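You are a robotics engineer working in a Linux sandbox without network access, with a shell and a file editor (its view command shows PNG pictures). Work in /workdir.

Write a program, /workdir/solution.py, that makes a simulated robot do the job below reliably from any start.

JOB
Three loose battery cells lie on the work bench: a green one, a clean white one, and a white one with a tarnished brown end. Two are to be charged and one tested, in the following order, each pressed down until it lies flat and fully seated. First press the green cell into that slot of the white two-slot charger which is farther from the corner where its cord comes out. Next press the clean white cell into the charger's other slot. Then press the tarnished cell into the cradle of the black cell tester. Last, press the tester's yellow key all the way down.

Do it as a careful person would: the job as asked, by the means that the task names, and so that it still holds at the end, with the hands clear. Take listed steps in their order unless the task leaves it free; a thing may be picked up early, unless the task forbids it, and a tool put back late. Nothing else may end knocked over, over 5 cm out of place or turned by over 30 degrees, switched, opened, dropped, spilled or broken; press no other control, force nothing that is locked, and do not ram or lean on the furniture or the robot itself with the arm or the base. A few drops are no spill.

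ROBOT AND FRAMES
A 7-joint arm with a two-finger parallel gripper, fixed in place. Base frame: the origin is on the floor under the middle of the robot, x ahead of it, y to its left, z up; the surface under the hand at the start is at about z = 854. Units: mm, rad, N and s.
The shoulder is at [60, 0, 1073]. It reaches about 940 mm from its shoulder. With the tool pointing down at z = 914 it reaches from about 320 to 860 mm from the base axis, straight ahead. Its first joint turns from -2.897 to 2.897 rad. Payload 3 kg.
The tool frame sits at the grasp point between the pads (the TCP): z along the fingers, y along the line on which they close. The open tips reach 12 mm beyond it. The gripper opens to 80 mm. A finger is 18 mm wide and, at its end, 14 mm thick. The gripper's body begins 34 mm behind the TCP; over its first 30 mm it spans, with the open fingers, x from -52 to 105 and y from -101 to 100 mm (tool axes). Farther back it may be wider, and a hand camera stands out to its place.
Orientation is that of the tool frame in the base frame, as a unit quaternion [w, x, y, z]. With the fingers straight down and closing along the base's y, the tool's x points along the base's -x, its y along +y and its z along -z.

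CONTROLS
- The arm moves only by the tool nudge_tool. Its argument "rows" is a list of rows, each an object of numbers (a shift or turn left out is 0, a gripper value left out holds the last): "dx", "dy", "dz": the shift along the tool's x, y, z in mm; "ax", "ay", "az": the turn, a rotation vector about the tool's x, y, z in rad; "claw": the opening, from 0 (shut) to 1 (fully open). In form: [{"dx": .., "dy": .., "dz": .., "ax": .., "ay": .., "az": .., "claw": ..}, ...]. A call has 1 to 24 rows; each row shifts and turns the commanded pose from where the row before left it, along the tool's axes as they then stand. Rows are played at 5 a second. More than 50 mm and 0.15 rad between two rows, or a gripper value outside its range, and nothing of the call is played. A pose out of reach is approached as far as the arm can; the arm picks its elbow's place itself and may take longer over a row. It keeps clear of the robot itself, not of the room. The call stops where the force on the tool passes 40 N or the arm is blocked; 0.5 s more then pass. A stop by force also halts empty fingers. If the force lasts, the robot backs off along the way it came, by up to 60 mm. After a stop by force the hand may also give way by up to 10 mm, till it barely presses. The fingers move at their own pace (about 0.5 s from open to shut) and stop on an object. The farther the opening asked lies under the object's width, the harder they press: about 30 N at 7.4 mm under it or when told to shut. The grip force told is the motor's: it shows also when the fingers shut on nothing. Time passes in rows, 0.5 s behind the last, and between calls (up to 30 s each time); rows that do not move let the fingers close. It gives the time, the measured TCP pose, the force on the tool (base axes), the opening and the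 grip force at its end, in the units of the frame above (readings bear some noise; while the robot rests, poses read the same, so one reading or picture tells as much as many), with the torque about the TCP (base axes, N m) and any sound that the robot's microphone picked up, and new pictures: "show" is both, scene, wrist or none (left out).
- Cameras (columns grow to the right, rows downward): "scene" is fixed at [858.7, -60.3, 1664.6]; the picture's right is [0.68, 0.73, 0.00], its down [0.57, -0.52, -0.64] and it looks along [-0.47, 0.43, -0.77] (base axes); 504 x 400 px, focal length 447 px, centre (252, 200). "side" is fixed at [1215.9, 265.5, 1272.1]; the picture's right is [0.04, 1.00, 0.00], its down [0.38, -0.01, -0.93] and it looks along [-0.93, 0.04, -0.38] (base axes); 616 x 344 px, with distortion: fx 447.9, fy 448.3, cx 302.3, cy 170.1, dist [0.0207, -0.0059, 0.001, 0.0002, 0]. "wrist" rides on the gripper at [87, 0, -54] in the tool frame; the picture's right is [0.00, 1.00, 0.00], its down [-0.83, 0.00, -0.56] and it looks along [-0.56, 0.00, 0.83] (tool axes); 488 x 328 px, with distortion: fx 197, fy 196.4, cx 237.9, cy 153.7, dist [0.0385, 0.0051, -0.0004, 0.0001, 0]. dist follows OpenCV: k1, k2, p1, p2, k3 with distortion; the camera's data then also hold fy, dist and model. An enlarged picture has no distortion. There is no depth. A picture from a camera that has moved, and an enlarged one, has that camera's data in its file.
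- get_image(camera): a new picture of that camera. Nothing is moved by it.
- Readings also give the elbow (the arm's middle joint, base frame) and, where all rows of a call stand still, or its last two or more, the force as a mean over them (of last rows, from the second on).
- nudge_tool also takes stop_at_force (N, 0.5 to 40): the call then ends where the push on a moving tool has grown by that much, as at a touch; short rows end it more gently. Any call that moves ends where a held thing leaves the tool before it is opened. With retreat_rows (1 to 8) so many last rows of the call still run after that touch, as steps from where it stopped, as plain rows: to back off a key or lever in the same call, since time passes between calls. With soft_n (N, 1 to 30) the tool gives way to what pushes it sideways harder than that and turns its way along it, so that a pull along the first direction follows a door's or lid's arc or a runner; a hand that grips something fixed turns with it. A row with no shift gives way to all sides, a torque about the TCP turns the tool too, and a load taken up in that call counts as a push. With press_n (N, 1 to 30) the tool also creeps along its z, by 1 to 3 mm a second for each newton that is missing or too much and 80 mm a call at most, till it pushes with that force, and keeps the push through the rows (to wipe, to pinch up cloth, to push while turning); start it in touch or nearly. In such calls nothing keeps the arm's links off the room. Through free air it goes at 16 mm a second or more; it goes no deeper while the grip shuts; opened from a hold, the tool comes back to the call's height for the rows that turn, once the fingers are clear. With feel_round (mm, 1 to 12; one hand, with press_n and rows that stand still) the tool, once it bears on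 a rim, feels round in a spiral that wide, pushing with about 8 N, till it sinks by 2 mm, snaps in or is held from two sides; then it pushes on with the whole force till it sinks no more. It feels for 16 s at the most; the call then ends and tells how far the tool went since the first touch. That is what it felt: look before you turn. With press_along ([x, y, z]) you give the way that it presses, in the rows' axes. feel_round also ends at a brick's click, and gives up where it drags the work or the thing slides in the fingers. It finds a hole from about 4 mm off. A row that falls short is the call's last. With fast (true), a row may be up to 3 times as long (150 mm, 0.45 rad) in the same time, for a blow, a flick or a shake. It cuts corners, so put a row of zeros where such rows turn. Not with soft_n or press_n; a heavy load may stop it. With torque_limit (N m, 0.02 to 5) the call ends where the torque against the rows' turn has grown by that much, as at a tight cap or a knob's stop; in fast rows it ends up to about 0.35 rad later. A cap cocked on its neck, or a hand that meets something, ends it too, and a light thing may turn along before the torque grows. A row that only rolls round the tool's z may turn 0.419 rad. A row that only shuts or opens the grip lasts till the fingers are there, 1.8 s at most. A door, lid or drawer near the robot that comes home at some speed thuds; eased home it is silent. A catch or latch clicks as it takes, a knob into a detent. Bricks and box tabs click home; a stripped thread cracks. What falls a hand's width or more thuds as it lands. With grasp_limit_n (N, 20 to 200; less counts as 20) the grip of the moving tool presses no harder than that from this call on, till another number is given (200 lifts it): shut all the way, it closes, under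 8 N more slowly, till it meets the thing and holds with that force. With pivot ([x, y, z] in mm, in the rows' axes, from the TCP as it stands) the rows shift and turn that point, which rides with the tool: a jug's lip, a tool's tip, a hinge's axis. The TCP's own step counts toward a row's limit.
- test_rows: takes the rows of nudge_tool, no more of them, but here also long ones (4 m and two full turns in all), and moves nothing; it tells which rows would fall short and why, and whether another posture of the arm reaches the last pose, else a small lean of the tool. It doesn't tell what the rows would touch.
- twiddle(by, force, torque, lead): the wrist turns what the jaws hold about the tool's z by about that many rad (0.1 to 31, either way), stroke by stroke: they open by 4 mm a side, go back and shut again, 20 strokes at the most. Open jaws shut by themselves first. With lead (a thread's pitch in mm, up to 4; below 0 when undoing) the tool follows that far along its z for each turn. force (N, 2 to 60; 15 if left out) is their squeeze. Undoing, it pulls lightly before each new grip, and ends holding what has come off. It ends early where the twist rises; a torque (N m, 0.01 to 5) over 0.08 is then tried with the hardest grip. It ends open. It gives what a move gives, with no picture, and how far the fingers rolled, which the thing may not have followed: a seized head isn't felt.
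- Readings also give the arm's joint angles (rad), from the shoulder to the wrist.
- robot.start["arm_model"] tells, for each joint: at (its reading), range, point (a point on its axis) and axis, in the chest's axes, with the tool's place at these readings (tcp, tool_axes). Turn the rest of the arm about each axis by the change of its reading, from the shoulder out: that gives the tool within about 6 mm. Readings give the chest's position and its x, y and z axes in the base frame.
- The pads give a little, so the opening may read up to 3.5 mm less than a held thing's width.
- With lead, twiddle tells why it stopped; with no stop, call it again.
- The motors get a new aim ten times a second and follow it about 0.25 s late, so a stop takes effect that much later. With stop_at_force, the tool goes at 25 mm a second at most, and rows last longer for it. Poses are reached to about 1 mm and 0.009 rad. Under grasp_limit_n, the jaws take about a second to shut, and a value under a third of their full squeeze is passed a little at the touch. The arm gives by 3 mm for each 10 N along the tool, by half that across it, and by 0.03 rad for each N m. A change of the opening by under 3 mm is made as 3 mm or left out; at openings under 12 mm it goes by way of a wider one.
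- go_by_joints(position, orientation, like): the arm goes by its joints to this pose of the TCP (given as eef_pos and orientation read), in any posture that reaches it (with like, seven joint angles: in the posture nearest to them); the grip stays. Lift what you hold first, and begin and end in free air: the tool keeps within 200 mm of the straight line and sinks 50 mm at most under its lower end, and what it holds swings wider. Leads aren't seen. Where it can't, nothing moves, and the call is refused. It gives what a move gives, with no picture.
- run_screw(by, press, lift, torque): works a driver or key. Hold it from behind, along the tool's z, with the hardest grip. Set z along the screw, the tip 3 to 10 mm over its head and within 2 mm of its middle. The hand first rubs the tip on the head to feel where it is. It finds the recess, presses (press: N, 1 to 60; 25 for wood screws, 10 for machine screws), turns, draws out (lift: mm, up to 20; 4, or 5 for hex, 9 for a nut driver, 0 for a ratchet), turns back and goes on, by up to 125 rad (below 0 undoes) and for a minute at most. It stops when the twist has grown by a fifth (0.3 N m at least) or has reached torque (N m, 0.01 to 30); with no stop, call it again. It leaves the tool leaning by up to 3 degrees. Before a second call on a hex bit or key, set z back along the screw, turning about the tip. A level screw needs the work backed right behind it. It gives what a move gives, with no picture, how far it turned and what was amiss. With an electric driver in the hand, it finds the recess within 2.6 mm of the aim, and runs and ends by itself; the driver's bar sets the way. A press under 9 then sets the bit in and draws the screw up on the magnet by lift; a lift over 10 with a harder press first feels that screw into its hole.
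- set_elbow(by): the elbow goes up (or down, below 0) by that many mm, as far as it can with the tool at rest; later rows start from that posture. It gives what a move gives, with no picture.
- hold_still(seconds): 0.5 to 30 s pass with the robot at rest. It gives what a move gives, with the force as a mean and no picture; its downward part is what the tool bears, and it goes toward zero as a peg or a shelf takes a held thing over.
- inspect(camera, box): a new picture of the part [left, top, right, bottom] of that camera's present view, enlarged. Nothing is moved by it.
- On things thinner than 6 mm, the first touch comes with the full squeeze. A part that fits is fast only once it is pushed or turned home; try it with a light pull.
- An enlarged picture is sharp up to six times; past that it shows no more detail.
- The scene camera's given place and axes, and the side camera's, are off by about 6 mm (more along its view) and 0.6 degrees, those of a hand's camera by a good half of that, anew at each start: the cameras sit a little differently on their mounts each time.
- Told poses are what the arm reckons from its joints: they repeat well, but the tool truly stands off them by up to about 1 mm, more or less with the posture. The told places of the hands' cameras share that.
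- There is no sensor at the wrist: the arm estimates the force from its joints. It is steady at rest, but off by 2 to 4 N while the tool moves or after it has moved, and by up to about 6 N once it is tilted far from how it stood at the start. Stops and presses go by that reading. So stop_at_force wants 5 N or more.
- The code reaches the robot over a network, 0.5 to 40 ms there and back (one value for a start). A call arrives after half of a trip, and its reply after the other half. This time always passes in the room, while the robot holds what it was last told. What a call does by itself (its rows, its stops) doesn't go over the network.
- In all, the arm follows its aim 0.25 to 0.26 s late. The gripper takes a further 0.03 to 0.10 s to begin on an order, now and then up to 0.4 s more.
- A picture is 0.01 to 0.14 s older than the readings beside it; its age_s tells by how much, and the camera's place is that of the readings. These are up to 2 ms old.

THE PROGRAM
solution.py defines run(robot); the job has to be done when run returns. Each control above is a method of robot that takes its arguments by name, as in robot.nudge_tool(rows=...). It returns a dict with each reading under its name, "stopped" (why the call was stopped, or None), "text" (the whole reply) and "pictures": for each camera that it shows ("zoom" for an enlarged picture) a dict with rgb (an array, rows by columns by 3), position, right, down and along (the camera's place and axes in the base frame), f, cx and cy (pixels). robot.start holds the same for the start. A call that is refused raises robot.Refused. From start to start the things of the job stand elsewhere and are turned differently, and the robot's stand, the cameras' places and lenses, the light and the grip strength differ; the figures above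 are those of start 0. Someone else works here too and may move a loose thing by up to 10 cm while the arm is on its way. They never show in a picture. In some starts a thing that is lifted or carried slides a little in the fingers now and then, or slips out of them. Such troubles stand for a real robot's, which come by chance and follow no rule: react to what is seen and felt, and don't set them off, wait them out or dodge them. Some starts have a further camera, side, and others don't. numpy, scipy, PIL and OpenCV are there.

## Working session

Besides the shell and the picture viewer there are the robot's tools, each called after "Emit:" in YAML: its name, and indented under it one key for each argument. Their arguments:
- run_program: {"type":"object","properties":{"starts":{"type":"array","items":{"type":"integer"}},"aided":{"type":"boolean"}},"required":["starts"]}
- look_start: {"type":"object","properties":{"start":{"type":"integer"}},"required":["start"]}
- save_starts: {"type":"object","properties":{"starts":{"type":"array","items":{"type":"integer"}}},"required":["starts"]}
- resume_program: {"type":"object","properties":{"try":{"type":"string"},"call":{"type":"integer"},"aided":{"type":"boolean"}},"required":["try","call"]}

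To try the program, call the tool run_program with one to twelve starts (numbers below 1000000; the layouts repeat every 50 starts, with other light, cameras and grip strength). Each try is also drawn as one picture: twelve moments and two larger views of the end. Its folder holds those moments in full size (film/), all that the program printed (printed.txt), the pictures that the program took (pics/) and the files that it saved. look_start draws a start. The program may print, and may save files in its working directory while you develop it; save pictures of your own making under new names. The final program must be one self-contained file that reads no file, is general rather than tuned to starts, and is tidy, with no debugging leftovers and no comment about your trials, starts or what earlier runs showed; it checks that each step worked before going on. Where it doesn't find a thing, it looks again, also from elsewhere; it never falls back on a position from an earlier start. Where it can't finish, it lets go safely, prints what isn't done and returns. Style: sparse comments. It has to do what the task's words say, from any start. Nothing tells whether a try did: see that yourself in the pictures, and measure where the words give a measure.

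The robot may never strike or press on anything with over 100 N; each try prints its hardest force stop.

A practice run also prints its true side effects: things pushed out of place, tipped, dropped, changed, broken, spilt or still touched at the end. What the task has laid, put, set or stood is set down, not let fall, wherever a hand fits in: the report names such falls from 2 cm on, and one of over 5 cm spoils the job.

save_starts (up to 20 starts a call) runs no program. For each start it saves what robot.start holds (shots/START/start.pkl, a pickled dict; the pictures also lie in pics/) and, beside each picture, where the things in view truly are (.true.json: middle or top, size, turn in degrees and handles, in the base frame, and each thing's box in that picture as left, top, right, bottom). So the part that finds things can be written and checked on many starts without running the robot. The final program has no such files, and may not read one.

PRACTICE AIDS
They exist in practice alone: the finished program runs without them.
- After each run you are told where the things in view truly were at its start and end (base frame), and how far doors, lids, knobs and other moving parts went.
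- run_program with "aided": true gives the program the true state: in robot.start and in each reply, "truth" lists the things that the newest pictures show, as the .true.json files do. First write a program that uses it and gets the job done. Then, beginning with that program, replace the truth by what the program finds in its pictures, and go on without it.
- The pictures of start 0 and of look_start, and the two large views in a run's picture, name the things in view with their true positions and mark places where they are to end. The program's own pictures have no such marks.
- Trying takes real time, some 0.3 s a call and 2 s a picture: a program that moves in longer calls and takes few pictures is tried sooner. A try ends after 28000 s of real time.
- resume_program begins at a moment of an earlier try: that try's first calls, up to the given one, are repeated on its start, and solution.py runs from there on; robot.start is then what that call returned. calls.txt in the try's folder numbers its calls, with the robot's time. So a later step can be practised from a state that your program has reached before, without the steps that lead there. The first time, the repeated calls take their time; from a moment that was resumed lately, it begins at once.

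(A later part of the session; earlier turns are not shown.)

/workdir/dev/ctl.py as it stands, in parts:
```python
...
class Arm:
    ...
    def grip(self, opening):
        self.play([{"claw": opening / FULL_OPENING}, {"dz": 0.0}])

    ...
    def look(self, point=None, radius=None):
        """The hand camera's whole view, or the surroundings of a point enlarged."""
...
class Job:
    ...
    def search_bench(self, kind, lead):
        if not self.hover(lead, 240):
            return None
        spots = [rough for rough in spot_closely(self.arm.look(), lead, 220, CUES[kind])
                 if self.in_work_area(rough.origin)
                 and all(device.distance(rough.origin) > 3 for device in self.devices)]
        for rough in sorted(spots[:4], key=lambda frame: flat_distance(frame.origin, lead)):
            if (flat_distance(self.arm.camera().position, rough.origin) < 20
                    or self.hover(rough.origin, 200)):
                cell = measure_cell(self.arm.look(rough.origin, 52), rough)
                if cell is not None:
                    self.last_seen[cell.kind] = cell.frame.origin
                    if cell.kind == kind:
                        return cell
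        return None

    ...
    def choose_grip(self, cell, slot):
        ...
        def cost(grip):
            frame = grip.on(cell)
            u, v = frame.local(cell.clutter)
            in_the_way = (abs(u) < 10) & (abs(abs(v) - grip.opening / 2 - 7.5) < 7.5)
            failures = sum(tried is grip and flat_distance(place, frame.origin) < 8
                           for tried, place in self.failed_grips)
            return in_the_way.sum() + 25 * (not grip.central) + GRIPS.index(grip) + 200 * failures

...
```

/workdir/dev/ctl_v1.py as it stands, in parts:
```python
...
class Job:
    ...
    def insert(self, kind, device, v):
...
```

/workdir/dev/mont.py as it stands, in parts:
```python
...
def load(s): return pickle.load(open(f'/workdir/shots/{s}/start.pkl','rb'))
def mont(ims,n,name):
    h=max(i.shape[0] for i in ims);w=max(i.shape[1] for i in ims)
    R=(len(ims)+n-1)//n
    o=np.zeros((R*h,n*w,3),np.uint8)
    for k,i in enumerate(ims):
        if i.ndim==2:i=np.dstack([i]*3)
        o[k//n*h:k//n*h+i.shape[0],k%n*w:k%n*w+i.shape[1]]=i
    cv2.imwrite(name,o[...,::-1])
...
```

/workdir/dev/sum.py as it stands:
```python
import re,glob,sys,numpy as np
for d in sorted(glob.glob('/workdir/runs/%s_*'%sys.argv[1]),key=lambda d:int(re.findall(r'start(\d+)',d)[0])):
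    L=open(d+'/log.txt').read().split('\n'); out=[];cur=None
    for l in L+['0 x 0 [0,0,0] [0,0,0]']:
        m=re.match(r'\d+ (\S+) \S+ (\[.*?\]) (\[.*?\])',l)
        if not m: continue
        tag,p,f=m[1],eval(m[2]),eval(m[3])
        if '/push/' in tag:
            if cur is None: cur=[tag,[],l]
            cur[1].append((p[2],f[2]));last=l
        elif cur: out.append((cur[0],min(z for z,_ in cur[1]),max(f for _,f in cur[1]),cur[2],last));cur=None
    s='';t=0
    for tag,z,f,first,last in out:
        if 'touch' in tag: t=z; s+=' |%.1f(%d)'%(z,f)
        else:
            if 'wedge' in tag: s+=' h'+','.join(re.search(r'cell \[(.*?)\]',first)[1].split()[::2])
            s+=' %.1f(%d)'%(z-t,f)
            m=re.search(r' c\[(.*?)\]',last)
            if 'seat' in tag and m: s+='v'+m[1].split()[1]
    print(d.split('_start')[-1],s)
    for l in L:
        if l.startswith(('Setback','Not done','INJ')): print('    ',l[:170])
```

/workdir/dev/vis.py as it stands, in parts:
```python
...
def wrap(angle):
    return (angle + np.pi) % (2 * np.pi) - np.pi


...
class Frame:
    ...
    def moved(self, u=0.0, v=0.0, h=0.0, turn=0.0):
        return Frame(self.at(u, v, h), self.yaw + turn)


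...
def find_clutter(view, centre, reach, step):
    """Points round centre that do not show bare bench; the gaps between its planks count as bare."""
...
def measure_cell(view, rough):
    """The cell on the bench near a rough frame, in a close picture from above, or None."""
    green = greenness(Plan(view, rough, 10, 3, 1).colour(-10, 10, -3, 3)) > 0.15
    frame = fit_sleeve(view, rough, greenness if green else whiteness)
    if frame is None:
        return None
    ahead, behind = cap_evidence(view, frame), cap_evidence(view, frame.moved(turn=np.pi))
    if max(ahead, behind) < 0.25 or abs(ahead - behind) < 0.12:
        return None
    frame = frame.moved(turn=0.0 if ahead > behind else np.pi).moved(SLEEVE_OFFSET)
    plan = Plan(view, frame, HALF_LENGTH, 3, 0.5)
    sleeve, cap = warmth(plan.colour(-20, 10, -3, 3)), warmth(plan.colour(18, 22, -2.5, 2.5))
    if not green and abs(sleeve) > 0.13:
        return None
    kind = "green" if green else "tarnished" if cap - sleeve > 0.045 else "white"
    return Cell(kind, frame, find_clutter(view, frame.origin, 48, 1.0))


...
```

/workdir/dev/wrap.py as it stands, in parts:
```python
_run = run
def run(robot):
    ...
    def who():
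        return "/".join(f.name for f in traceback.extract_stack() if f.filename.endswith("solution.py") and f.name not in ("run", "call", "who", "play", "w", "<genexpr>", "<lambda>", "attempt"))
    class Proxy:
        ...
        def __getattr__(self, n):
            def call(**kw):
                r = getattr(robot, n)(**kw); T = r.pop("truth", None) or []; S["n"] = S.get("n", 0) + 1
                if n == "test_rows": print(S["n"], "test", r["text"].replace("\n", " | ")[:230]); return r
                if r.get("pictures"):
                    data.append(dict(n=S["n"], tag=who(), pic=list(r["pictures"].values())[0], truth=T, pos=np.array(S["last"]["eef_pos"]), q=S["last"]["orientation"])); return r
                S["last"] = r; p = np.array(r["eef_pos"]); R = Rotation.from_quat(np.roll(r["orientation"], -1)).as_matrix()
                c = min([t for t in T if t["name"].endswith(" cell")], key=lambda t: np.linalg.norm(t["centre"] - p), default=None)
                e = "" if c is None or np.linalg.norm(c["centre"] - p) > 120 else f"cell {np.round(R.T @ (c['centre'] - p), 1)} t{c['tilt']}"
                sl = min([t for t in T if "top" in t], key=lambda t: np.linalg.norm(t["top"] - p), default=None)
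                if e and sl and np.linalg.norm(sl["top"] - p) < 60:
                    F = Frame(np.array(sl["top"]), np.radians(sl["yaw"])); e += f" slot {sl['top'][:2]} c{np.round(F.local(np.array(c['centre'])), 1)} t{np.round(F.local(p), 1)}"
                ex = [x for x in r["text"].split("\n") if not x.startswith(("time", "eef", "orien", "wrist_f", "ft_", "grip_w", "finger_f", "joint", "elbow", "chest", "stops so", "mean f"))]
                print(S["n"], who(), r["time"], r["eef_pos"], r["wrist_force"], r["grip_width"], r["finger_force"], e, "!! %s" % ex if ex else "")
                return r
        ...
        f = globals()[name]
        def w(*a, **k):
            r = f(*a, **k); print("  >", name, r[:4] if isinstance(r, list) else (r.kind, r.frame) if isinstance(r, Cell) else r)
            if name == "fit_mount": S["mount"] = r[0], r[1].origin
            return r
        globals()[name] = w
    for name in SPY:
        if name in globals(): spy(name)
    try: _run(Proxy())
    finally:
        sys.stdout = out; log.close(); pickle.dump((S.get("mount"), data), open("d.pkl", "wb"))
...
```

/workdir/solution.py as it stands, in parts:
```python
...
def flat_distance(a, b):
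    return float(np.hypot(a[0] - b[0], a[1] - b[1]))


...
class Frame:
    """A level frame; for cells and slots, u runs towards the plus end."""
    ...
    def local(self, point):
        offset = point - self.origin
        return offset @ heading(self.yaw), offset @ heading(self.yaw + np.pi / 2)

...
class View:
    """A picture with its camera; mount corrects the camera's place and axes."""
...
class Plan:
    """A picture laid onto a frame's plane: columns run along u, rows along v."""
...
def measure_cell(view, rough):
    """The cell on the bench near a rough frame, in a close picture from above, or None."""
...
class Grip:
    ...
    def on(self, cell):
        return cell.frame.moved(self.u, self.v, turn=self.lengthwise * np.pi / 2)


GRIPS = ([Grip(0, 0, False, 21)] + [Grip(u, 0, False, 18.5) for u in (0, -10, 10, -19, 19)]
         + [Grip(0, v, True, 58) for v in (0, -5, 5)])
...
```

Emit:
run_program:
  starts: [12,20,27,29,32,37]
  aided: true

```text
start 12: the program ran to its end; ended at 190 s after 198 calls; force stops 0; side effects: none; picture: runs/009_start12/film.png
truly, at the start (base frame, mm): rechargeable cell middle [438.0, 546.0, 864.0], turned 82.0 degrees; front charger bay top [477.0, 458.0, 883.0], turned -44.0 degrees; rechargeable cell middle [357.0, 200.0, 864.0], turned 159.0 degrees; back charger bay top [512.0, 494.0, 883.0], turned -44.0 degrees; tarnished cell middle [644.0, 170.0, 864.0], turned -2.0 degrees; tester cradle top [611.0, 294.0, 879.0], turned -44.0 degrees; cell tester test key middle [677.0, 314.0, 886.0], slid to -0.0 (shut 0.0, open 5.0)
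truly, at the end (base frame, mm): rechargeable cell middle [478.0, 458.0, 890.0], turned -44.0 degrees; front charger bay top [477.0, 458.0, 883.0], turned -44.0 degrees; rechargeable cell middle [512.0, 494.0, 890.0], turned -44.0 degrees; back charger bay top [512.0, 494.0, 883.0], turned -44.0 degrees; tarnished cell middle [612.0, 294.0, 886.0], turned -44.0 degrees; tester cradle top [611.0, 294.0, 879.0], turned -44.0 degrees; cell tester test key middle [677.0, 314.0, 886.0], slid to -0.0 (shut 0.0, open 5.0); cell tester middle [639.0, 322.0, 877.0], turned -44.0 degrees; stick lighter middle [770.0, 142.0, 868.0], turned -44.0 degrees; stick lighter trigger middle [752.0, 159.0, 886.0], slid to -0.0 (shut 0.0, open 5.0); candle snuffer middle [828.0, 197.0, 873.0], turned -44.0 degrees; cell tray middle [756.0, 488.0, 865.0], turned -44.0 degrees; cell charger middle [509.0, 476.0, 879.0], turned -44.0 degrees; wind-up lamp crank middle [952.0, 230.0, 913.0], turned to -0.0 degrees (shut 0.0, open 360.0); wind-up lamp middle [1028.0, 309.0, 1000.0], turned -44.0 degrees; walnut middle [928.0, 50.0, 877.0], turned -134.0 degrees
truly, parts that move: cell tester test key slides from 0 (shut) to 5 (open) mm: -0 at the start, -0 to 5 on the way, -0 at the end; lantern door turns from 0 (shut) to 120 (open) degrees: 0 at the start, 0 to 0 on the way, 0 at the end; lantern door turns from 0 (shut) to 120 (open) degrees: 0 at the start, 0 to 0 on the way, 0 at the end; left work bench drawer slides from 0 (shut) to 320 (open) mm: 0 at the start, 0 to 0 on the way, 0 at the end; stick lighter trigger slides from 0 (shut) to 5 (open) mm: -0 at the start, -0 to -0 on the way, -0 at the end; wind-up lamp crank turns from 0 (shut) to 360 (open) degrees: -0 at the start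, -0 to -0 on the way, -0 at the end; lantern door turns from 0 (shut) to 120 (open) degrees: 0 at the start, 0 to 0 on the way, 0 at the end; middle work bench drawer slides from 0 (shut) to 320 (open) mm: 0 at the start, 0 to 0 on the way, 0 at the end

start 20: the program ran to its end; ended at 261 s after 270 calls; force stops 0; side effects: none; picture: runs/009_start20/film.png
truly, at the start (base frame, mm): rechargeable cell middle [358.0, 231.0, 857.0], turned 64.0 degrees; front charger bay top [523.0, 459.0, 876.0], turned -48.0 degrees; rechargeable cell middle [514.0, 291.0, 857.0], turned 107.0 degrees; back charger bay top [560.0, 493.0, 876.0], turned -48.0 degrees; tarnished cell middle [700.0, 173.0, 857.0], turned 136.0 degrees; tester cradle top [647.0, 287.0, 872.0], turned -48.0 degrees; cell tester test key middle [713.0, 303.0, 879.0], slid to -0.0 (shut 0.0, open 5.0); cell charger middle [556.0, 475.0, 872.0], turned -48.0 degrees; cell tester middle [676.0, 314.0, 870.0], turned -48.0 degrees; left work bench drawer middle [370.0, 355.0, 739.0], slid to 0.0 (shut 0.0, open 320.0); stick lighter middle [795.0, 125.0, 861.0], turned -48.0 degrees; stick lighter trigger middle [778.0, 143.0, 879.0], slid to -0.0 (shut 0.0, open 5.0)
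truly, at the end (base frame, mm): rechargeable cell middle [524.0, 460.0, 883.0], turned -48.0 degrees; front charger bay top [523.0, 459.0, 876.0], turned -47.0 degrees; rechargeable cell middle [560.0, 494.0, 883.0], turned -47.0 degrees; back charger bay top [560.0, 493.0, 876.0], turned -47.0 degrees; tarnished cell middle [647.0, 288.0, 879.0], turned -47.0 degrees; tester cradle top [647.0, 287.0, 872.0], turned -48.0 degrees; cell tester test key middle [713.0, 304.0, 879.0], slid to -0.0 (shut 0.0, open 5.0); cell tester middle [676.0, 314.0, 870.0], turned -48.0 degrees; stick lighter middle [798.0, 126.0, 861.0], turned -48.0 degrees; stick lighter trigger middle [781.0, 145.0, 879.0], slid to -0.0 (shut 0.0, open 5.0); candle snuffer middle [856.0, 176.0, 866.0], turned -48.0 degrees; cell tray middle [804.0, 471.0, 858.0], turned -48.0 degrees; cell charger middle [556.0, 476.0, 872.0], turned -47.0 degrees; wind-up lamp crank middle [983.0, 202.0, 905.0], turned to -0.0 degrees (shut 0.0, open 360.0); lantern door middle [899.0, 554.0, 941.0], turned to 0.0 degrees (shut 0.0, open 120.0); lantern door middle [784.0, 679.0, 941.0], turned to 0.0 degrees (shut 0.0, open 120.0)
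truly, parts that move: cell tester test key slides from 0 (shut) to 5 (open) mm: -0 at the start, -0 to 5 on the way, -0 at the end; left work bench drawer slides from 0 (shut) to 320 (open) mm: 0 at the start, 0 to 0 on the way, 0 at the end; stick lighter trigger slides from 0 (shut) to 5 (open) mm: -0 at the start, -0 to -0 on the way, -0 at the end; lantern door turns from 0 (shut) to 120 (open) degrees: 0 at the start, 0 to 0 on the way, 0 at the end; lantern door turns from 0 (shut) to 120 (open) degrees: 0 at the start, 0 to 0 on the way, 0 at the end; wind-up lamp crank turns from 0 (shut) to 360 (open) degrees: -0 at the start, -0 to -0 on the way, -0 at the end; lantern door turns from 0 (shut) to 120 (open) degrees: 0 at the start, 0 to 0 on the way, 0 at the end; middle work bench drawer slides from 0 (shut) to 320 (open) mm: 0 at the start, 0 to 0 on the way, 0 at the end

start 27: the program ran to its end; ended at 188 s after 195 calls; force stops 0; side effects: none; picture: runs/009_start27/film.png
truly, at the start (base frame, mm): rechargeable cell middle [219.0, 363.0, 865.0], turned -87.0 degrees; front charger bay top [405.0, 486.0, 884.0], turned -42.0 degrees; rechargeable cell middle [268.0, 217.0, 865.0], turned 1.0 degrees; back charger bay top [439.0, 523.0, 884.0], turned -42.0 degrees; tarnished cell middle [521.0, 188.0, 865.0], turned -110.0 degrees; tester cradle top [545.0, 327.0, 880.0], turned -42.0 degrees; cell tester test key middle [610.0, 350.0, 887.0], slid to -0.0 (shut 0.0, open 5.0); cell tester middle [572.0, 357.0, 878.0], turned -42.0 degrees; stick lighter trigger middle [690.0, 197.0, 887.0], slid to -0.0 (shut 0.0, open 5.0); stick lighter middle [709.0, 181.0, 869.0], turned -42.0 degrees; candle snuffer middle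 [765.0, 238.0, 874.0], turned -42.0 degrees; cell charger middle [436.0, 506.0, 880.0], turned -42.0 degrees
truly, at the end (base frame, mm): rechargeable cell middle [406.0, 487.0, 891.0], turned -41.0 degrees; front charger bay top [405.0, 486.0, 884.0], turned -42.0 degrees; rechargeable cell middle [439.0, 524.0, 891.0], turned -42.0 degrees; back charger bay top [439.0, 523.0, 884.0], turned -42.0 degrees; tarnished cell middle [546.0, 328.0, 887.0], turned -42.0 degrees; tester cradle top [545.0, 327.0, 880.0], turned -42.0 degrees; cell tester test key middle [610.0, 350.0, 887.0], slid to -0.0 (shut 0.0, open 5.0); cell tester middle [572.0, 357.0, 878.0], turned -42.0 degrees; stick lighter middle [709.0, 181.0, 869.0], turned -42.0 degrees; stick lighter trigger middle [690.0, 197.0, 887.0], slid to -0.0 (shut 0.0, open 5.0); candle snuffer middle [765.0, 238.0, 874.0], turned -42.0 degrees; cell tray middle [683.0, 526.0, 866.0], turned -42.0 degrees; cell charger middle [436.0, 506.0, 880.0], turned -42.0 degrees; wind-up lamp crank middle [888.0, 276.0, 914.0], turned to -0.0 degrees (shut 0.0, open 360.0); lantern door middle [769.0, 617.0, 949.0], turned to 0.0 degrees (shut 0.0, open 120.0); wind-up lamp middle [961.0, 357.0, 1001.0], turned -42.0 degrees
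truly, parts that move: cell tester test key slides from 0 (shut) to 5 (open) mm: -0 at the start, -0 to 5 on the way, -0 at the end; stick lighter trigger slides from 0 (shut) to 5 (open) mm: -0 at the start, -0 to -0 on the way, -0 at the end; lantern door turns from 0 (shut) to 120 (open) degrees: 0 at the start, 0 to 0 on the way, 0 at the end; lantern door turns from 0 (shut) to 120 (open) degrees: 0 at the start, 0 to 0 on the way, 0 at the end; left work bench drawer slides from 0 (shut) to 320 (open) mm: 0 at the start, 0 to 0 on the way, 0 at the end; wind-up lamp crank turns from 0 (shut) to 360 (open) degrees: -0 at the start, -0 to -0 on the way, -0 at the end; lantern door turns from 0 (shut) to 120 (open) degrees: 0 at the start, 0 to 0 on the way, 0 at the end; middle work bench drawer slides from 0 (shut) to 320 (open) mm: 0 at the start, 0 to 0 on the way, 0 at the end

start 29: the program ran to its end; ended at 202 s after 207 calls; force stops 0; side effects: none; picture: runs/009_start29/film.png
truly, at the start (base frame, mm): rechargeable cell middle [144.0, 651.0, 862.0], turned 176.0 degrees; front charger bay top [393.0, 548.0, 881.0], turned -41.0 degrees; rechargeable cell middle [373.0, 339.0, 862.0], turned -155.0 degrees; back charger bay top [426.0, 586.0, 881.0], turned -41.0 degrees; tarnished cell middle [540.0, 315.0, 862.0], turned -15.0 degrees; tester cradle top [536.0, 392.0, 877.0], turned -41.0 degrees; cell tester test key middle [600.0, 416.0, 884.0], slid to -0.0 (shut 0.0, open 5.0); cell charger middle [424.0, 568.0, 877.0], turned -41.0 degrees; cell tester middle [562.0, 422.0, 875.0], turned -41.0 degrees; left work bench drawer middle [253.0, 426.0, 744.0], slid to 0.0 (shut 0.0, open 320.0)
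truly, at the end (base frame, mm): rechargeable cell middle [394.0, 549.0, 888.0], turned -41.0 degrees; front charger bay top [393.0, 548.0, 881.0], turned -41.0 degrees; rechargeable cell middle [427.0, 587.0, 888.0], turned -40.0 degrees; back charger bay top [426.0, 586.0, 881.0], turned -41.0 degrees; tarnished cell middle [537.0, 393.0, 884.0], turned -41.0 degrees; tester cradle top [536.0, 392.0, 877.0], turned -41.0 degrees; cell tester test key middle [600.0, 416.0, 884.0], slid to -0.0 (shut 0.0, open 5.0); cell tester middle [562.0, 422.0, 875.0], turned -41.0 degrees; stick lighter middle [703.0, 248.0, 866.0], turned -41.0 degrees; stick lighter trigger middle [684.0, 264.0, 884.0], slid to -0.0 (shut 0.0, open 5.0); candle snuffer middle [758.0, 307.0, 871.0], turned -41.0 degrees; cell tray middle [670.0, 593.0, 863.0], turned -41.0 degrees; cell charger middle [424.0, 568.0, 877.0], turned -41.0 degrees; wind-up lamp crank middle [880.0, 347.0, 910.0], turned to -0.0 degrees (shut 0.0, open 360.0); lantern door middle [755.0, 686.0, 946.0], turned to 0.0 degrees (shut 0.0, open 120.0); wind-up lamp middle [952.0, 430.0, 997.0], turned -41.0 degrees
truly, parts that move: cell tester test key slides from 0 (shut) to 5 (open) mm: -0 at the start, -0 to 5 on the way, -0 at the end; left work bench drawer slides from 0 (shut) to 320 (open) mm: 0 at the start, 0 to 0 on the way, 0 at the end; lantern door turns from 0 (shut) to 120 (open) degrees: 0 at the start, 0 to 0 on the way, 0 at the end; lantern door turns from 0 (shut) to 120 (open) degrees: 0 at the start, 0 to 0 on the way, 0 at the end; stick lighter trigger slides from 0 (shut) to 5 (open) mm: -0 at the start, -0 to -0 on the way, -0 at the end; wind-up lamp crank turns from 0 (shut) to 360 (open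) degrees: -0 at the start, -0 to -0 on the way, -0 at the end; lantern door turns from 0 (shut) to 120 (open) degrees: 0 at the start, 0 to 0 on the way, 0 at the end

start 32: the program ran to its end; ended at 194 s after 195 calls; force stops 0; side effects: none; picture: runs/009_start32/film.png
truly, at the start (base frame, mm): rechargeable cell middle [275.0, 352.0, 862.0], turned 170.0 degrees; front charger bay top [437.0, 510.0, 881.0], turned -42.0 degrees; rechargeable cell middle [394.0, 200.0, 862.0], turned 145.0 degrees; back charger bay top [470.0, 547.0, 881.0], turned -42.0 degrees; tarnished cell middle [631.0, 289.0, 862.0], turned 62.0 degrees; tester cradle top [576.0, 351.0, 877.0], turned -42.0 degrees; cell tester test key middle [641.0, 373.0, 884.0], slid to -0.0 (shut 0.0, open 5.0)
truly, at the end (base frame, mm): rechargeable cell middle [437.0, 510.0, 888.0], turned -41.0 degrees; front charger bay top [437.0, 510.0, 881.0], turned -42.0 degrees; rechargeable cell middle [470.0, 547.0, 888.0], turned -41.0 degrees; back charger bay top [470.0, 547.0, 881.0], turned -42.0 degrees; tarnished cell middle [576.0, 352.0, 884.0], turned -42.0 degrees; tester cradle top [575.0, 351.0, 877.0], turned -42.0 degrees; cell tester test key middle [640.0, 374.0, 884.0], slid to -0.0 (shut 0.0, open 5.0); cell tester middle [602.0, 381.0, 875.0], turned -42.0 degrees; stick lighter middle [741.0, 203.0, 866.0], turned -42.0 degrees; stick lighter trigger middle [722.0, 219.0, 884.0], slid to -0.0 (shut 0.0, open 5.0); candle snuffer middle [796.0, 261.0, 871.0], turned -42.0 degrees; cell tray middle [714.0, 549.0, 863.0], turned -42.0 degrees; cell charger middle [467.0, 529.0, 877.0], turned -42.0 degrees; wind-up lamp crank middle [919.0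, 298.0, 910.0], turned to -0.0 degrees (shut 0.0, open 360.0); lantern door middle [801.0, 640.0, 946.0], turned to 0.0 degrees (shut 0.0, open 120.0); wind-up lamp middle [992.0, 380.0, 997.0], turned -42.0 degrees
truly, parts that move: cell tester test key slides from 0 (shut) to 5 (open) mm: -0 at the start, -0 to 5 on the way, -0 at the end; lantern door turns from 0 (shut) to 120 (open) degrees: 0 at the start, 0 to 0 on the way, 0 at the end; left work bench drawer slides from 0 (shut) to 320 (open) mm: 0 at the start, 0 to 0 on the way, 0 at the end; lantern door turns from 0 (shut) to 120 (open) degrees: 0 at the start, 0 to 0 on the way, 0 at the end; lantern door turns from 0 (shut) to 120 (open) degrees: 0 at the start, 0 to 0 on the way, 0 at the end; stick lighter trigger slides from 0 (shut) to 5 (open) mm: -0 at the start, -0 to -0 on the way, -0 at the end; wind-up lamp crank turns from 0 (shut) to 360 (open) degrees: -0 at the start, -0 to -0 on the way, -0 at the end; middle work bench drawer slides from 0 (shut) to 320 (open) mm: 0 at the start, 0 to 0 on the way, 0 at the end

start 37: the program ran to its end; ended at 188 s after 197 calls; force stops 0; side effects: none; picture: runs/009_start37/film.png
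truly, at the start (base frame, mm): rechargeable cell middle [378.0, 613.0, 852.0], turned -148.0 degrees; front charger bay top [462.0, 540.0, 871.0], turned -51.0 degrees; rechargeable cell middle [171.0, 380.0, 852.0], turned 13.0 degrees; back charger bay top [501.0, 571.0, 871.0], turned -51.0 degrees; tarnished cell middle [412.0, 188.0, 852.0], turned -18.0 degrees; tester cradle top [575.0, 361.0, 867.0], turned -51.0 degrees; cell tester test key middle [642.0, 373.0, 874.0], slid to -0.0 (shut 0.0, open 5.0); left work bench drawer middle [303.0, 445.0, 734.0], slid to 0.0 (shut 0.0, open 320.0)
truly, at the end (base frame, mm): rechargeable cell middle [463.0, 540.0, 878.0], turned -51.0 degrees; front charger bay top [463.0, 540.0, 871.0], turned -51.0 degrees; rechargeable cell middle [503.0, 572.0, 878.0], turned -51.0 degrees; back charger bay top [501.0, 571.0, 871.0], turned -51.0 degrees; tarnished cell middle [576.0, 362.0, 874.0], turned -51.0 degrees; tester cradle top [575.0, 361.0, 867.0], turned -51.0 degrees; cell tester test key middle [642.0, 373.0, 874.0], slid to -0.0 (shut 0.0, open 5.0); cell tester middle [606.0, 386.0, 865.0], turned -51.0 degrees; stick lighter middle [713.0, 190.0, 856.0], turned -51.0 degrees; stick lighter trigger middle [697.0, 209.0, 874.0], slid to -0.0 (shut 0.0, open 5.0); candle snuffer middle [777.0, 237.0, 861.0], turned -51.0 degrees; cell tray middle [743.0, 535.0, 853.0], turned -51.0 degrees; cell charger middle [496.0, 554.0, 867.0], turned -51.0 degrees; wind-up lamp crank middle [905.0, 255.0, 901.0], turned to -0.0 degrees (shut 0.0, open 360.0); lantern door middle [843.0, 611.0, 936.0], turned to 0.0 degrees (shut 0.0, open 120.0); wind-up lamp middle [990.0, 324.0, 988.0], turned -51.0 degrees
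truly, parts that move: cell tester test key slides from 0 (shut) to 5 (open) mm: -0 at the start, -0 to 5 on the way, -0 at the end; left work bench drawer slides from 0 (shut) to 320 (open) mm: 0 at the start, 0 to 0 on the way, 0 at the end; lantern door turns from 0 (shut) to 120 (open) degrees: 0 at the start, 0 to 0 on the way, 0 at the end; lantern door turns from 0 (shut) to 120 (open) degrees: 0 at the start, 0 to 0 on the way, 0 at the end; stick lighter trigger slides from 0 (shut) to 5 (open) mm: -0 at the start, -0 to -0 on the way, -0 at the end; wind-up lamp crank turns from 0 (shut) to 360 (open) degrees: -0 at the start, -0 to -0 on the way, -0 at the end; lantern door turns from 0 (shut) to 120 (open) degrees: 0 at the start, 0 to 0 on the way, 0 at the end; middle work bench drawer slides from 0 (shut) to 320 (open) mm: 0 at the start, 0 to 0 on the way, 0 at the end
```

```bash
cd /workdir && python3 dev/sum.py 009
```

```text
12  |869.8(6) h1.,6.7 34.5(13) 39.5(20)v0.7 |869.8(8) h0.6,6. 34.3(12) 39.7(20)v0. |870.0(5) h-0.1,6.3 29.5(12) 35.6(20)v0.7 29.6(16)
20  |862.4(9) h0.3,6.5 34.1(10) 39.6(18)v1.4 |862.5(4) h0.1,8. 34.4(10) 39.4(17)v0.7 |866.1(7) |862.4(7) |862.5(5) |862.3(5) h1.,6.8 29.8(10) 35.8(15)v0. 30.1(15)
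     Setback: stopped in row 2: the force on the tool changed by as much as was asked; the commanded pose now lies on the row's line, as far along as the tool got
     Setback: stopped in row 2: the force on the tool changed by as much as was asked; the commanded pose now lies on the row's line, as far along as the tool got
     Setback: the fingers did not get down beside the tarnished cell
     Setback: the tarnished cell needs a better grip
27  |871.0(9) h0.1,7.3 34.1(11) 40.2(18)v1.4 |870.8(9) h-1.7,5.2 34.0(11) 39.1(20)v0.7 |870.7(8) h2.1,4.8 30.2(7) 35.5(17)v1.4 29.6(15)
29  |867.7(7) h0.1,5.2 33.9(15) 39.4(23)v1.4 |867.4(9) h0.3,5.8 34.3(10) 40.0(17)v1.4 |867.5(10) h0.,6.7 29.9(7) 35.7(17)v0.7 30.0(16)
32  |866.9(6) h0.2,5.5 33.8(6) 39.8(14)v0. |866.9(3) h-0.2,9.2 34.2(11) 39.5(20)v0. |866.8(4) h-0.2,4.9 30.0(11) 35.8(17)v1.4 30.0(14)
37  |857.7(2) h-0.2,5.8 34.3(6) 39.5(18)v0. |857.5(7) h-1.3,8.2 33.5(9) 39.7(17)v2.2 |857.6(4) h-0.7,6.5 29.4(7) 35.6(16)v1.4 29.8(18)
```

```bash
cd /workdir && cat > dev/t7.py <<'E'
import sys,glob,pickle,time
sys.path.insert(0,'/workdir/dev');sys.path.insert(0,'/workdir')
from solution import *
from mont import mont
ims=[]
for d in sys.argv[1:]:
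    (m,o),D=pickle.load(open('/workdir/runs/'+d+'/d.pkl','rb'))
    for e in D:
        T=e['truth'];v=View(e['pic'],m)
        if e['tag'].endswith('search_bench/look') and e['pic']['f']>300:
            t=min([t for t in T if t['name'].endswith(' cell')],key=lambda t:flat_distance(t['centre'],v.position))
            c=measure_cell(v,Frame(np.array(t['centre'])+[0,0,.5],np.radians(t['yaw'])))
            if c is None or c.kind!='tarnished': continue
            pl=Plan(v,c.frame,52,52,.3);im=pl.rgb.clip(0,255).astype(np.uint8)
            U,V=c.frame.local(c.clutter)
            for a,b in zip(U,V):
                if abs(a)<51 and abs(b)<51: im[int((b+52)/.3),int((a+52)/.3)]=(255,0,255)
            out=[]
            for g in GRIPS:
                u,w=g.on(c).local(c.clutter);out.append(int(((abs(u)<10)&(abs(abs(w)-g.opening/2-7.5)<7.5)).sum()))
            for sg in(-1,1): cv2.rectangle(im,(int(43/.3),int((52+sg*10.5)/.3)),(int(61/.3),int((52+sg*24.5)/.3)),(0,255,0),1)
            print(d,e['n'],out);ims.append(im)
mont(ims,4,'/workdir/dev/a.png')
E
python3 dev/t7.py 009_start20 009_start29 009_start32; grep -E "pick/approach|pick/touch|Setback|pick/grip" runs/009_start20/log.txt | cut -c1-130 | tail -32
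```

```text
009_start20 142 [29, 9, 23, 1, 33, 0, 0, 0, 0]
009_start20 155 [21, 3, 11, 0, 19, 0, 0, 0, 0]
009_start20 168 [5, 0, 0, 0, 0, 0, 0, 0, 0]
009_start20 184 [0, 0, 0, 0, 0, 0, 0, 0, 0]
009_start20 216 [0, 0, 0, 0, 0, 0, 0, 0, 0]
009_start29 96 [0, 0, 0, 0, 0, 0, 0, 0, 0]
009_start29 152 [0, 0, 0, 0, 0, 0, 0, 0, 0]
009_start32 140 [0, 0, 0, 0, 0, 0, 0, 0, 0]
53 load/pick/approach 46.4 [358.1, 231.4, 866.6] [0.0, -0.2, 0.1] 21.3 0.1 cell [ 0.4 -0.   9.6] t0 
54 load/pick/touch/push/shift 47.3 [357.9, 231.7, 862.8] [0.4, 0.1, 0.4] 21.3 0.1 cell [ 0.6 -0.4  5.8] t0 
55 load/pick/touch/push/shift 48.2 [358.2, 231.6, 862.5] [-1.4, 1.2, 3.4] 21.9 1.4 cell [ 0.6 -0.1  5.5] t0 
56 load/pick/touch/push/shift 49.2 [358.1, 231.6, 862.4] [-1.7, -1.5, 9.3] 21.6 0.7 cell [ 0.6 -0.2  5.4] t0 
57 load/pick/touch/push/shift 50.1 [358.1, 231.7, 862.5] [0.6, 0.0, 1.1] 21.3 0.1 cell [ 0.7 -0.2  5.5] t0 
59 load/pick/grip 52.0 [358.2, 231.8, 863.1] [0.7, -0.1, 0.4] 13.2 26.5 cell [-0.1  0.3  6.1] t0 
101 load/pick/approach 96.2 [513.6, 291.7, 866.3] [0.8, -0.6, -0.2] 20.4 0.0 cell [ 0.8 -0.2  9.3] t0 
102 load/pick/touch/push/shift 97.1 [513.4, 291.6, 862.6] [1.1, -0.2, 0.5] 20.4 0.0 cell [ 0.8 -0.4  5.6] t0 
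103 load/pick/touch/push/shift 98.0 [513.4, 291.6, 862.5] [0.2, -0.9, 4.8] 20.4 0.0 cell [ 0.8 -0.4  5.5] t0 
104 load/pick/touch/push/shift 98.9 [513.3, 291.6, 862.6] [1.2, -0.2, 0.3] 20.4 0.1 cell [ 0.8 -0.5  5.6] t0 
106 load/pick/grip 100.8 [513.4, 291.5, 862.6] [1.3, -0.1, 0.2] 13.2 25.8 cell [0.4 0.5 5.6] t0 
148 load/pick/approach 144.0 [700.7, 172.8, 883.7] [1.4, 0.5, 0.3] 18.0 0.0 cell [ 0.7 -0.5 26.7] t0 !! ["stopped in row 2: the fo
Setback: stopped in row 2: the force on the tool changed by as much as was asked; the commanded pose now lies on the row's line, a
161 load/pick/approach 154.4 [700.8, 172.7, 884.3] [0.0, -0.3, 1.0] 21.3 0.0 cell [ 0.9 -0.4 27.3] t0 !! ["stopped in row 2: the f
Setback: stopped in row 2: the force on the tool changed by as much as was asked; the commanded pose now lies on the row's line, a
175 load/pick/approach 165.9 [707.6, 165.8, 866.3] [0.8, -0.6, 0.8] 18.9 0.0 cell [10.5 -0.1  9.3] t0 
176 load/pick/touch/push/shift 166.8 [708.5, 166.0, 866.1] [-0.6, -0.4, 7.1] 18.6 0.1 cell [11. -1.  9.] t0 
177 load/pick/touch/push/shift 167.8 [708.3, 165.8, 866.1] [-0.3, -0.8, 0.6] 18.6 0.1 cell [11.  -0.7  9.1] t0 
Setback: the fingers did not get down beside the tarnished cell
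190 load/pick/approach 178.8 [693.0, 179.5, 867.1] [1.4, 0.1, 0.3] 18.6 0.1 cell [-9.5  0.2 10.1] t0 
191 load/pick/touch/push/shift 179.8 [693.0, 179.6, 862.9] [-0.3, 0.1, -0.6] 18.6 0.0 cell [-9.6  0.2  5.9] t0 
192 load/pick/touch/push/shift 180.7 [693.0, 179.6, 862.4] [-0.4, -0.2, 2.2] 18.3 0.1 cell [-9.6  0.2  5.4] t0 
193 load/pick/touch/push/shift 181.6 [693.1, 179.5, 862.4] [-1.0, -0.3, 4.0] 18.3 0.0 cell [-9.5  0.2  5.4] t0 
194 load/pick/touch/push/shift 182.6 [693.0, 179.4, 862.4] [-0.9, 0.2, 7.1] 18.3 0.0 cell [-9.5  0.3  5.4] t0 
195 load/pick/touch/push/shift 183.5 [693.0, 179.4, 862.5] [0.2, 0.2, 0.4] 18.6 0.0 cell [-9.5  0.4  5.5] t0 
197 load/pick/grip 185.4 [693.0, 179.5, 862.6] [-0.1, 0.2, -0.2] 13.2 26.2 cell [-9.5  0.3  5.6] t0 
Setback: the tarnished cell needs a better grip
223 load/pick/approach 213.9 [389.2, 296.9, 866.4] [0.7, 0.2, -0.4] 20.7 0.1 cell [-0.2  0.1  9.4] t0 
224 load/pick/touch/push/shift 214.8 [389.2, 296.7, 862.4] [1.4, -0.2, 0.3] 20.7 0.0 cell [-0.4 -0.1  5.4] t0 
225 load/pick/touch/push/shift 215.8 [389.3, 296.8, 862.3] [0.2, -1.0, 5.8] 20.4 0.1 cell [-0.4  0.1  5.3] t0 
226 load/pick/touch/push/shift 216.7 [389.2, 296.7, 862.4] [1.3, -0.4, 0.5] 20.7 0.1 cell [-0.4 -0.1  5.4] t0 
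228 load/pick/grip 218.6 [389.2, 296.8, 862.4] [1.5, -0.3, 0.4] 13.2 26.0 cell [0.5 0.7 5.4] t0 
```

View /workdir/dev/a.png

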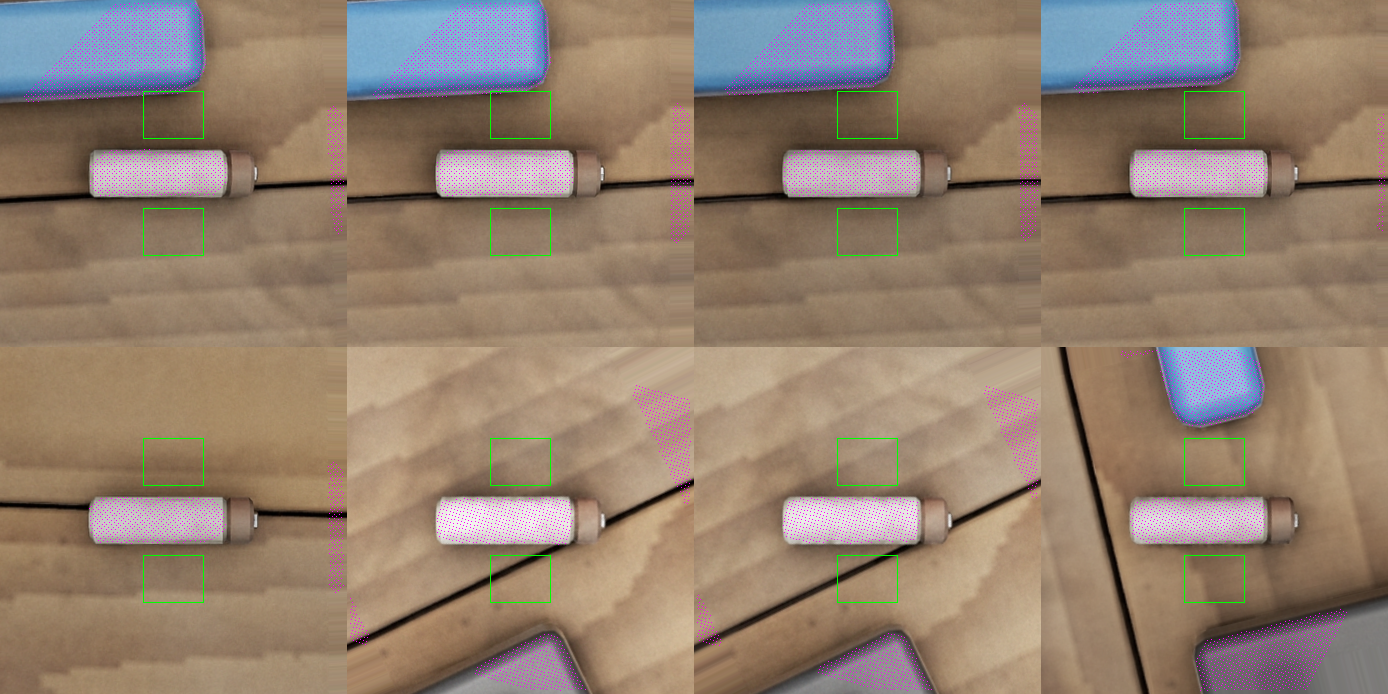

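```bash
cd /workdir && python3 - <<'E'
c=open('dev/ctl.py').read()
c=c.replace("in_the_way = (abs(u) < 10) & (abs(abs(v) - grip.opening / 2 - 7.5) < 7.5)","in_the_way = (abs(u) < 11) & (abs(abs(v) - grip.opening / 2 - 9.5) < 9.5)")
c=c.replace("self.arm.look(rough.origin, 52)","self.arm.look(rough.origin, 56)")
open('dev/ctl.py','w').write(c)
s=open('dev/vis.py').read()
s=s.replace("find_clutter(view, frame.origin, 48, 1.0)","find_clutter(view, frame.origin, 50, 1.0)")
open('dev/vis.py','w').write(s)
w=open('dev/wrap.py').read()
w=w.replace('''                r = getattr(robot, n)(**kw);''','''                fault = FAULTS[0] if FAULTS and S.get("armed") else None; tag = who(); r = None
                if n == "nudge_tool" and fault and fault[0] == "drop" and tag.startswith("load/wedge/" + fault[1]) and (fault[1] != "carry" or sum(abs(x["dx"]) + abs(x["dy"]) for x in kw["rows"]) > 20):
                    rows = [dict(x) for x in kw["rows"][:max(1, round(fault[2] * len(kw["rows"])))]]; rows[-1]["claw"] = 0.22
                    if fault[2] >= 1: rows = kw["rows"] + [{"dz": 0.0}, {"claw": 0.22}]
                    r = robot.nudge_tool(rows=rows[-23:] + [{"claw": 0.0}]); r["stopped"] = "injected drop"; print("INJ", FAULTS.pop(0)); S["armed"] = False
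                r = r or getattr(robot, n)(**kw);''')
w=w.replace('''    try: _run(Proxy())''','''    import os; print("cwd", os.getcwd())
    FAULTS = list(PLANS.get(tuple(round(x) for x in next((t["top"] for t in robot.start.get("truth", []) if t["name"] == "front charger bay"), (0, 0))[:2]), []))
    load0, pick0 = Job.load, Job.pick
    def load(self, kind, *a):
        if S.get("kind") != kind: S["kind"], S["armed"] = kind, True
        return load0(self, kind, *a)
    def w(self, cell, *a):
        if FAULTS and S.get("armed") and FAULTS[0][0] == "axial":
            cell.frame = cell.frame.moved(FAULTS[0][1]); print("INJ", FAULTS.pop(0)); S["armed"] = False
        return pick0(self, cell, *a)
    load.__code__ = load.__code__.replace(co_name="w"); Job.load, Job.pick = load, w
    try: _run(Proxy())''')
open('dev/wrap.py','w').write(w)
E
cat > dev/build.py <<'E'
import sys,json
plans=eval(sys.argv[1]) if len(sys.argv)>1 else {}
P={}
for s,f in plans.items():
    t=[t for t in json.load(open(f'/workdir/shots/{s%50}/pics/000_scene.true.json'))['things'] if t['name']=='front charger bay'][0]
    P[tuple(round(x) for x in t['top'][:2])]=f
open('/workdir/solution.py','w').write(''.join(open('/workdir/dev/'+n).read() for n in('vis.py','ctl.py','wrap.py'))+'PLANS = %r\n'%P)
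E
python3 dev/build.py "{14:[('drop','carry',.5),('drop','carry',.5),('drop','carry',.5)],15:[('drop','carry',1)]*3,16:[('drop','settle',1)]*3,17:[('axial',5),('axial',-5),('axial',7)],18:[('drop','carry',.8)]*3}" && python3 -c "import solution"
```

```text
(no output)
```

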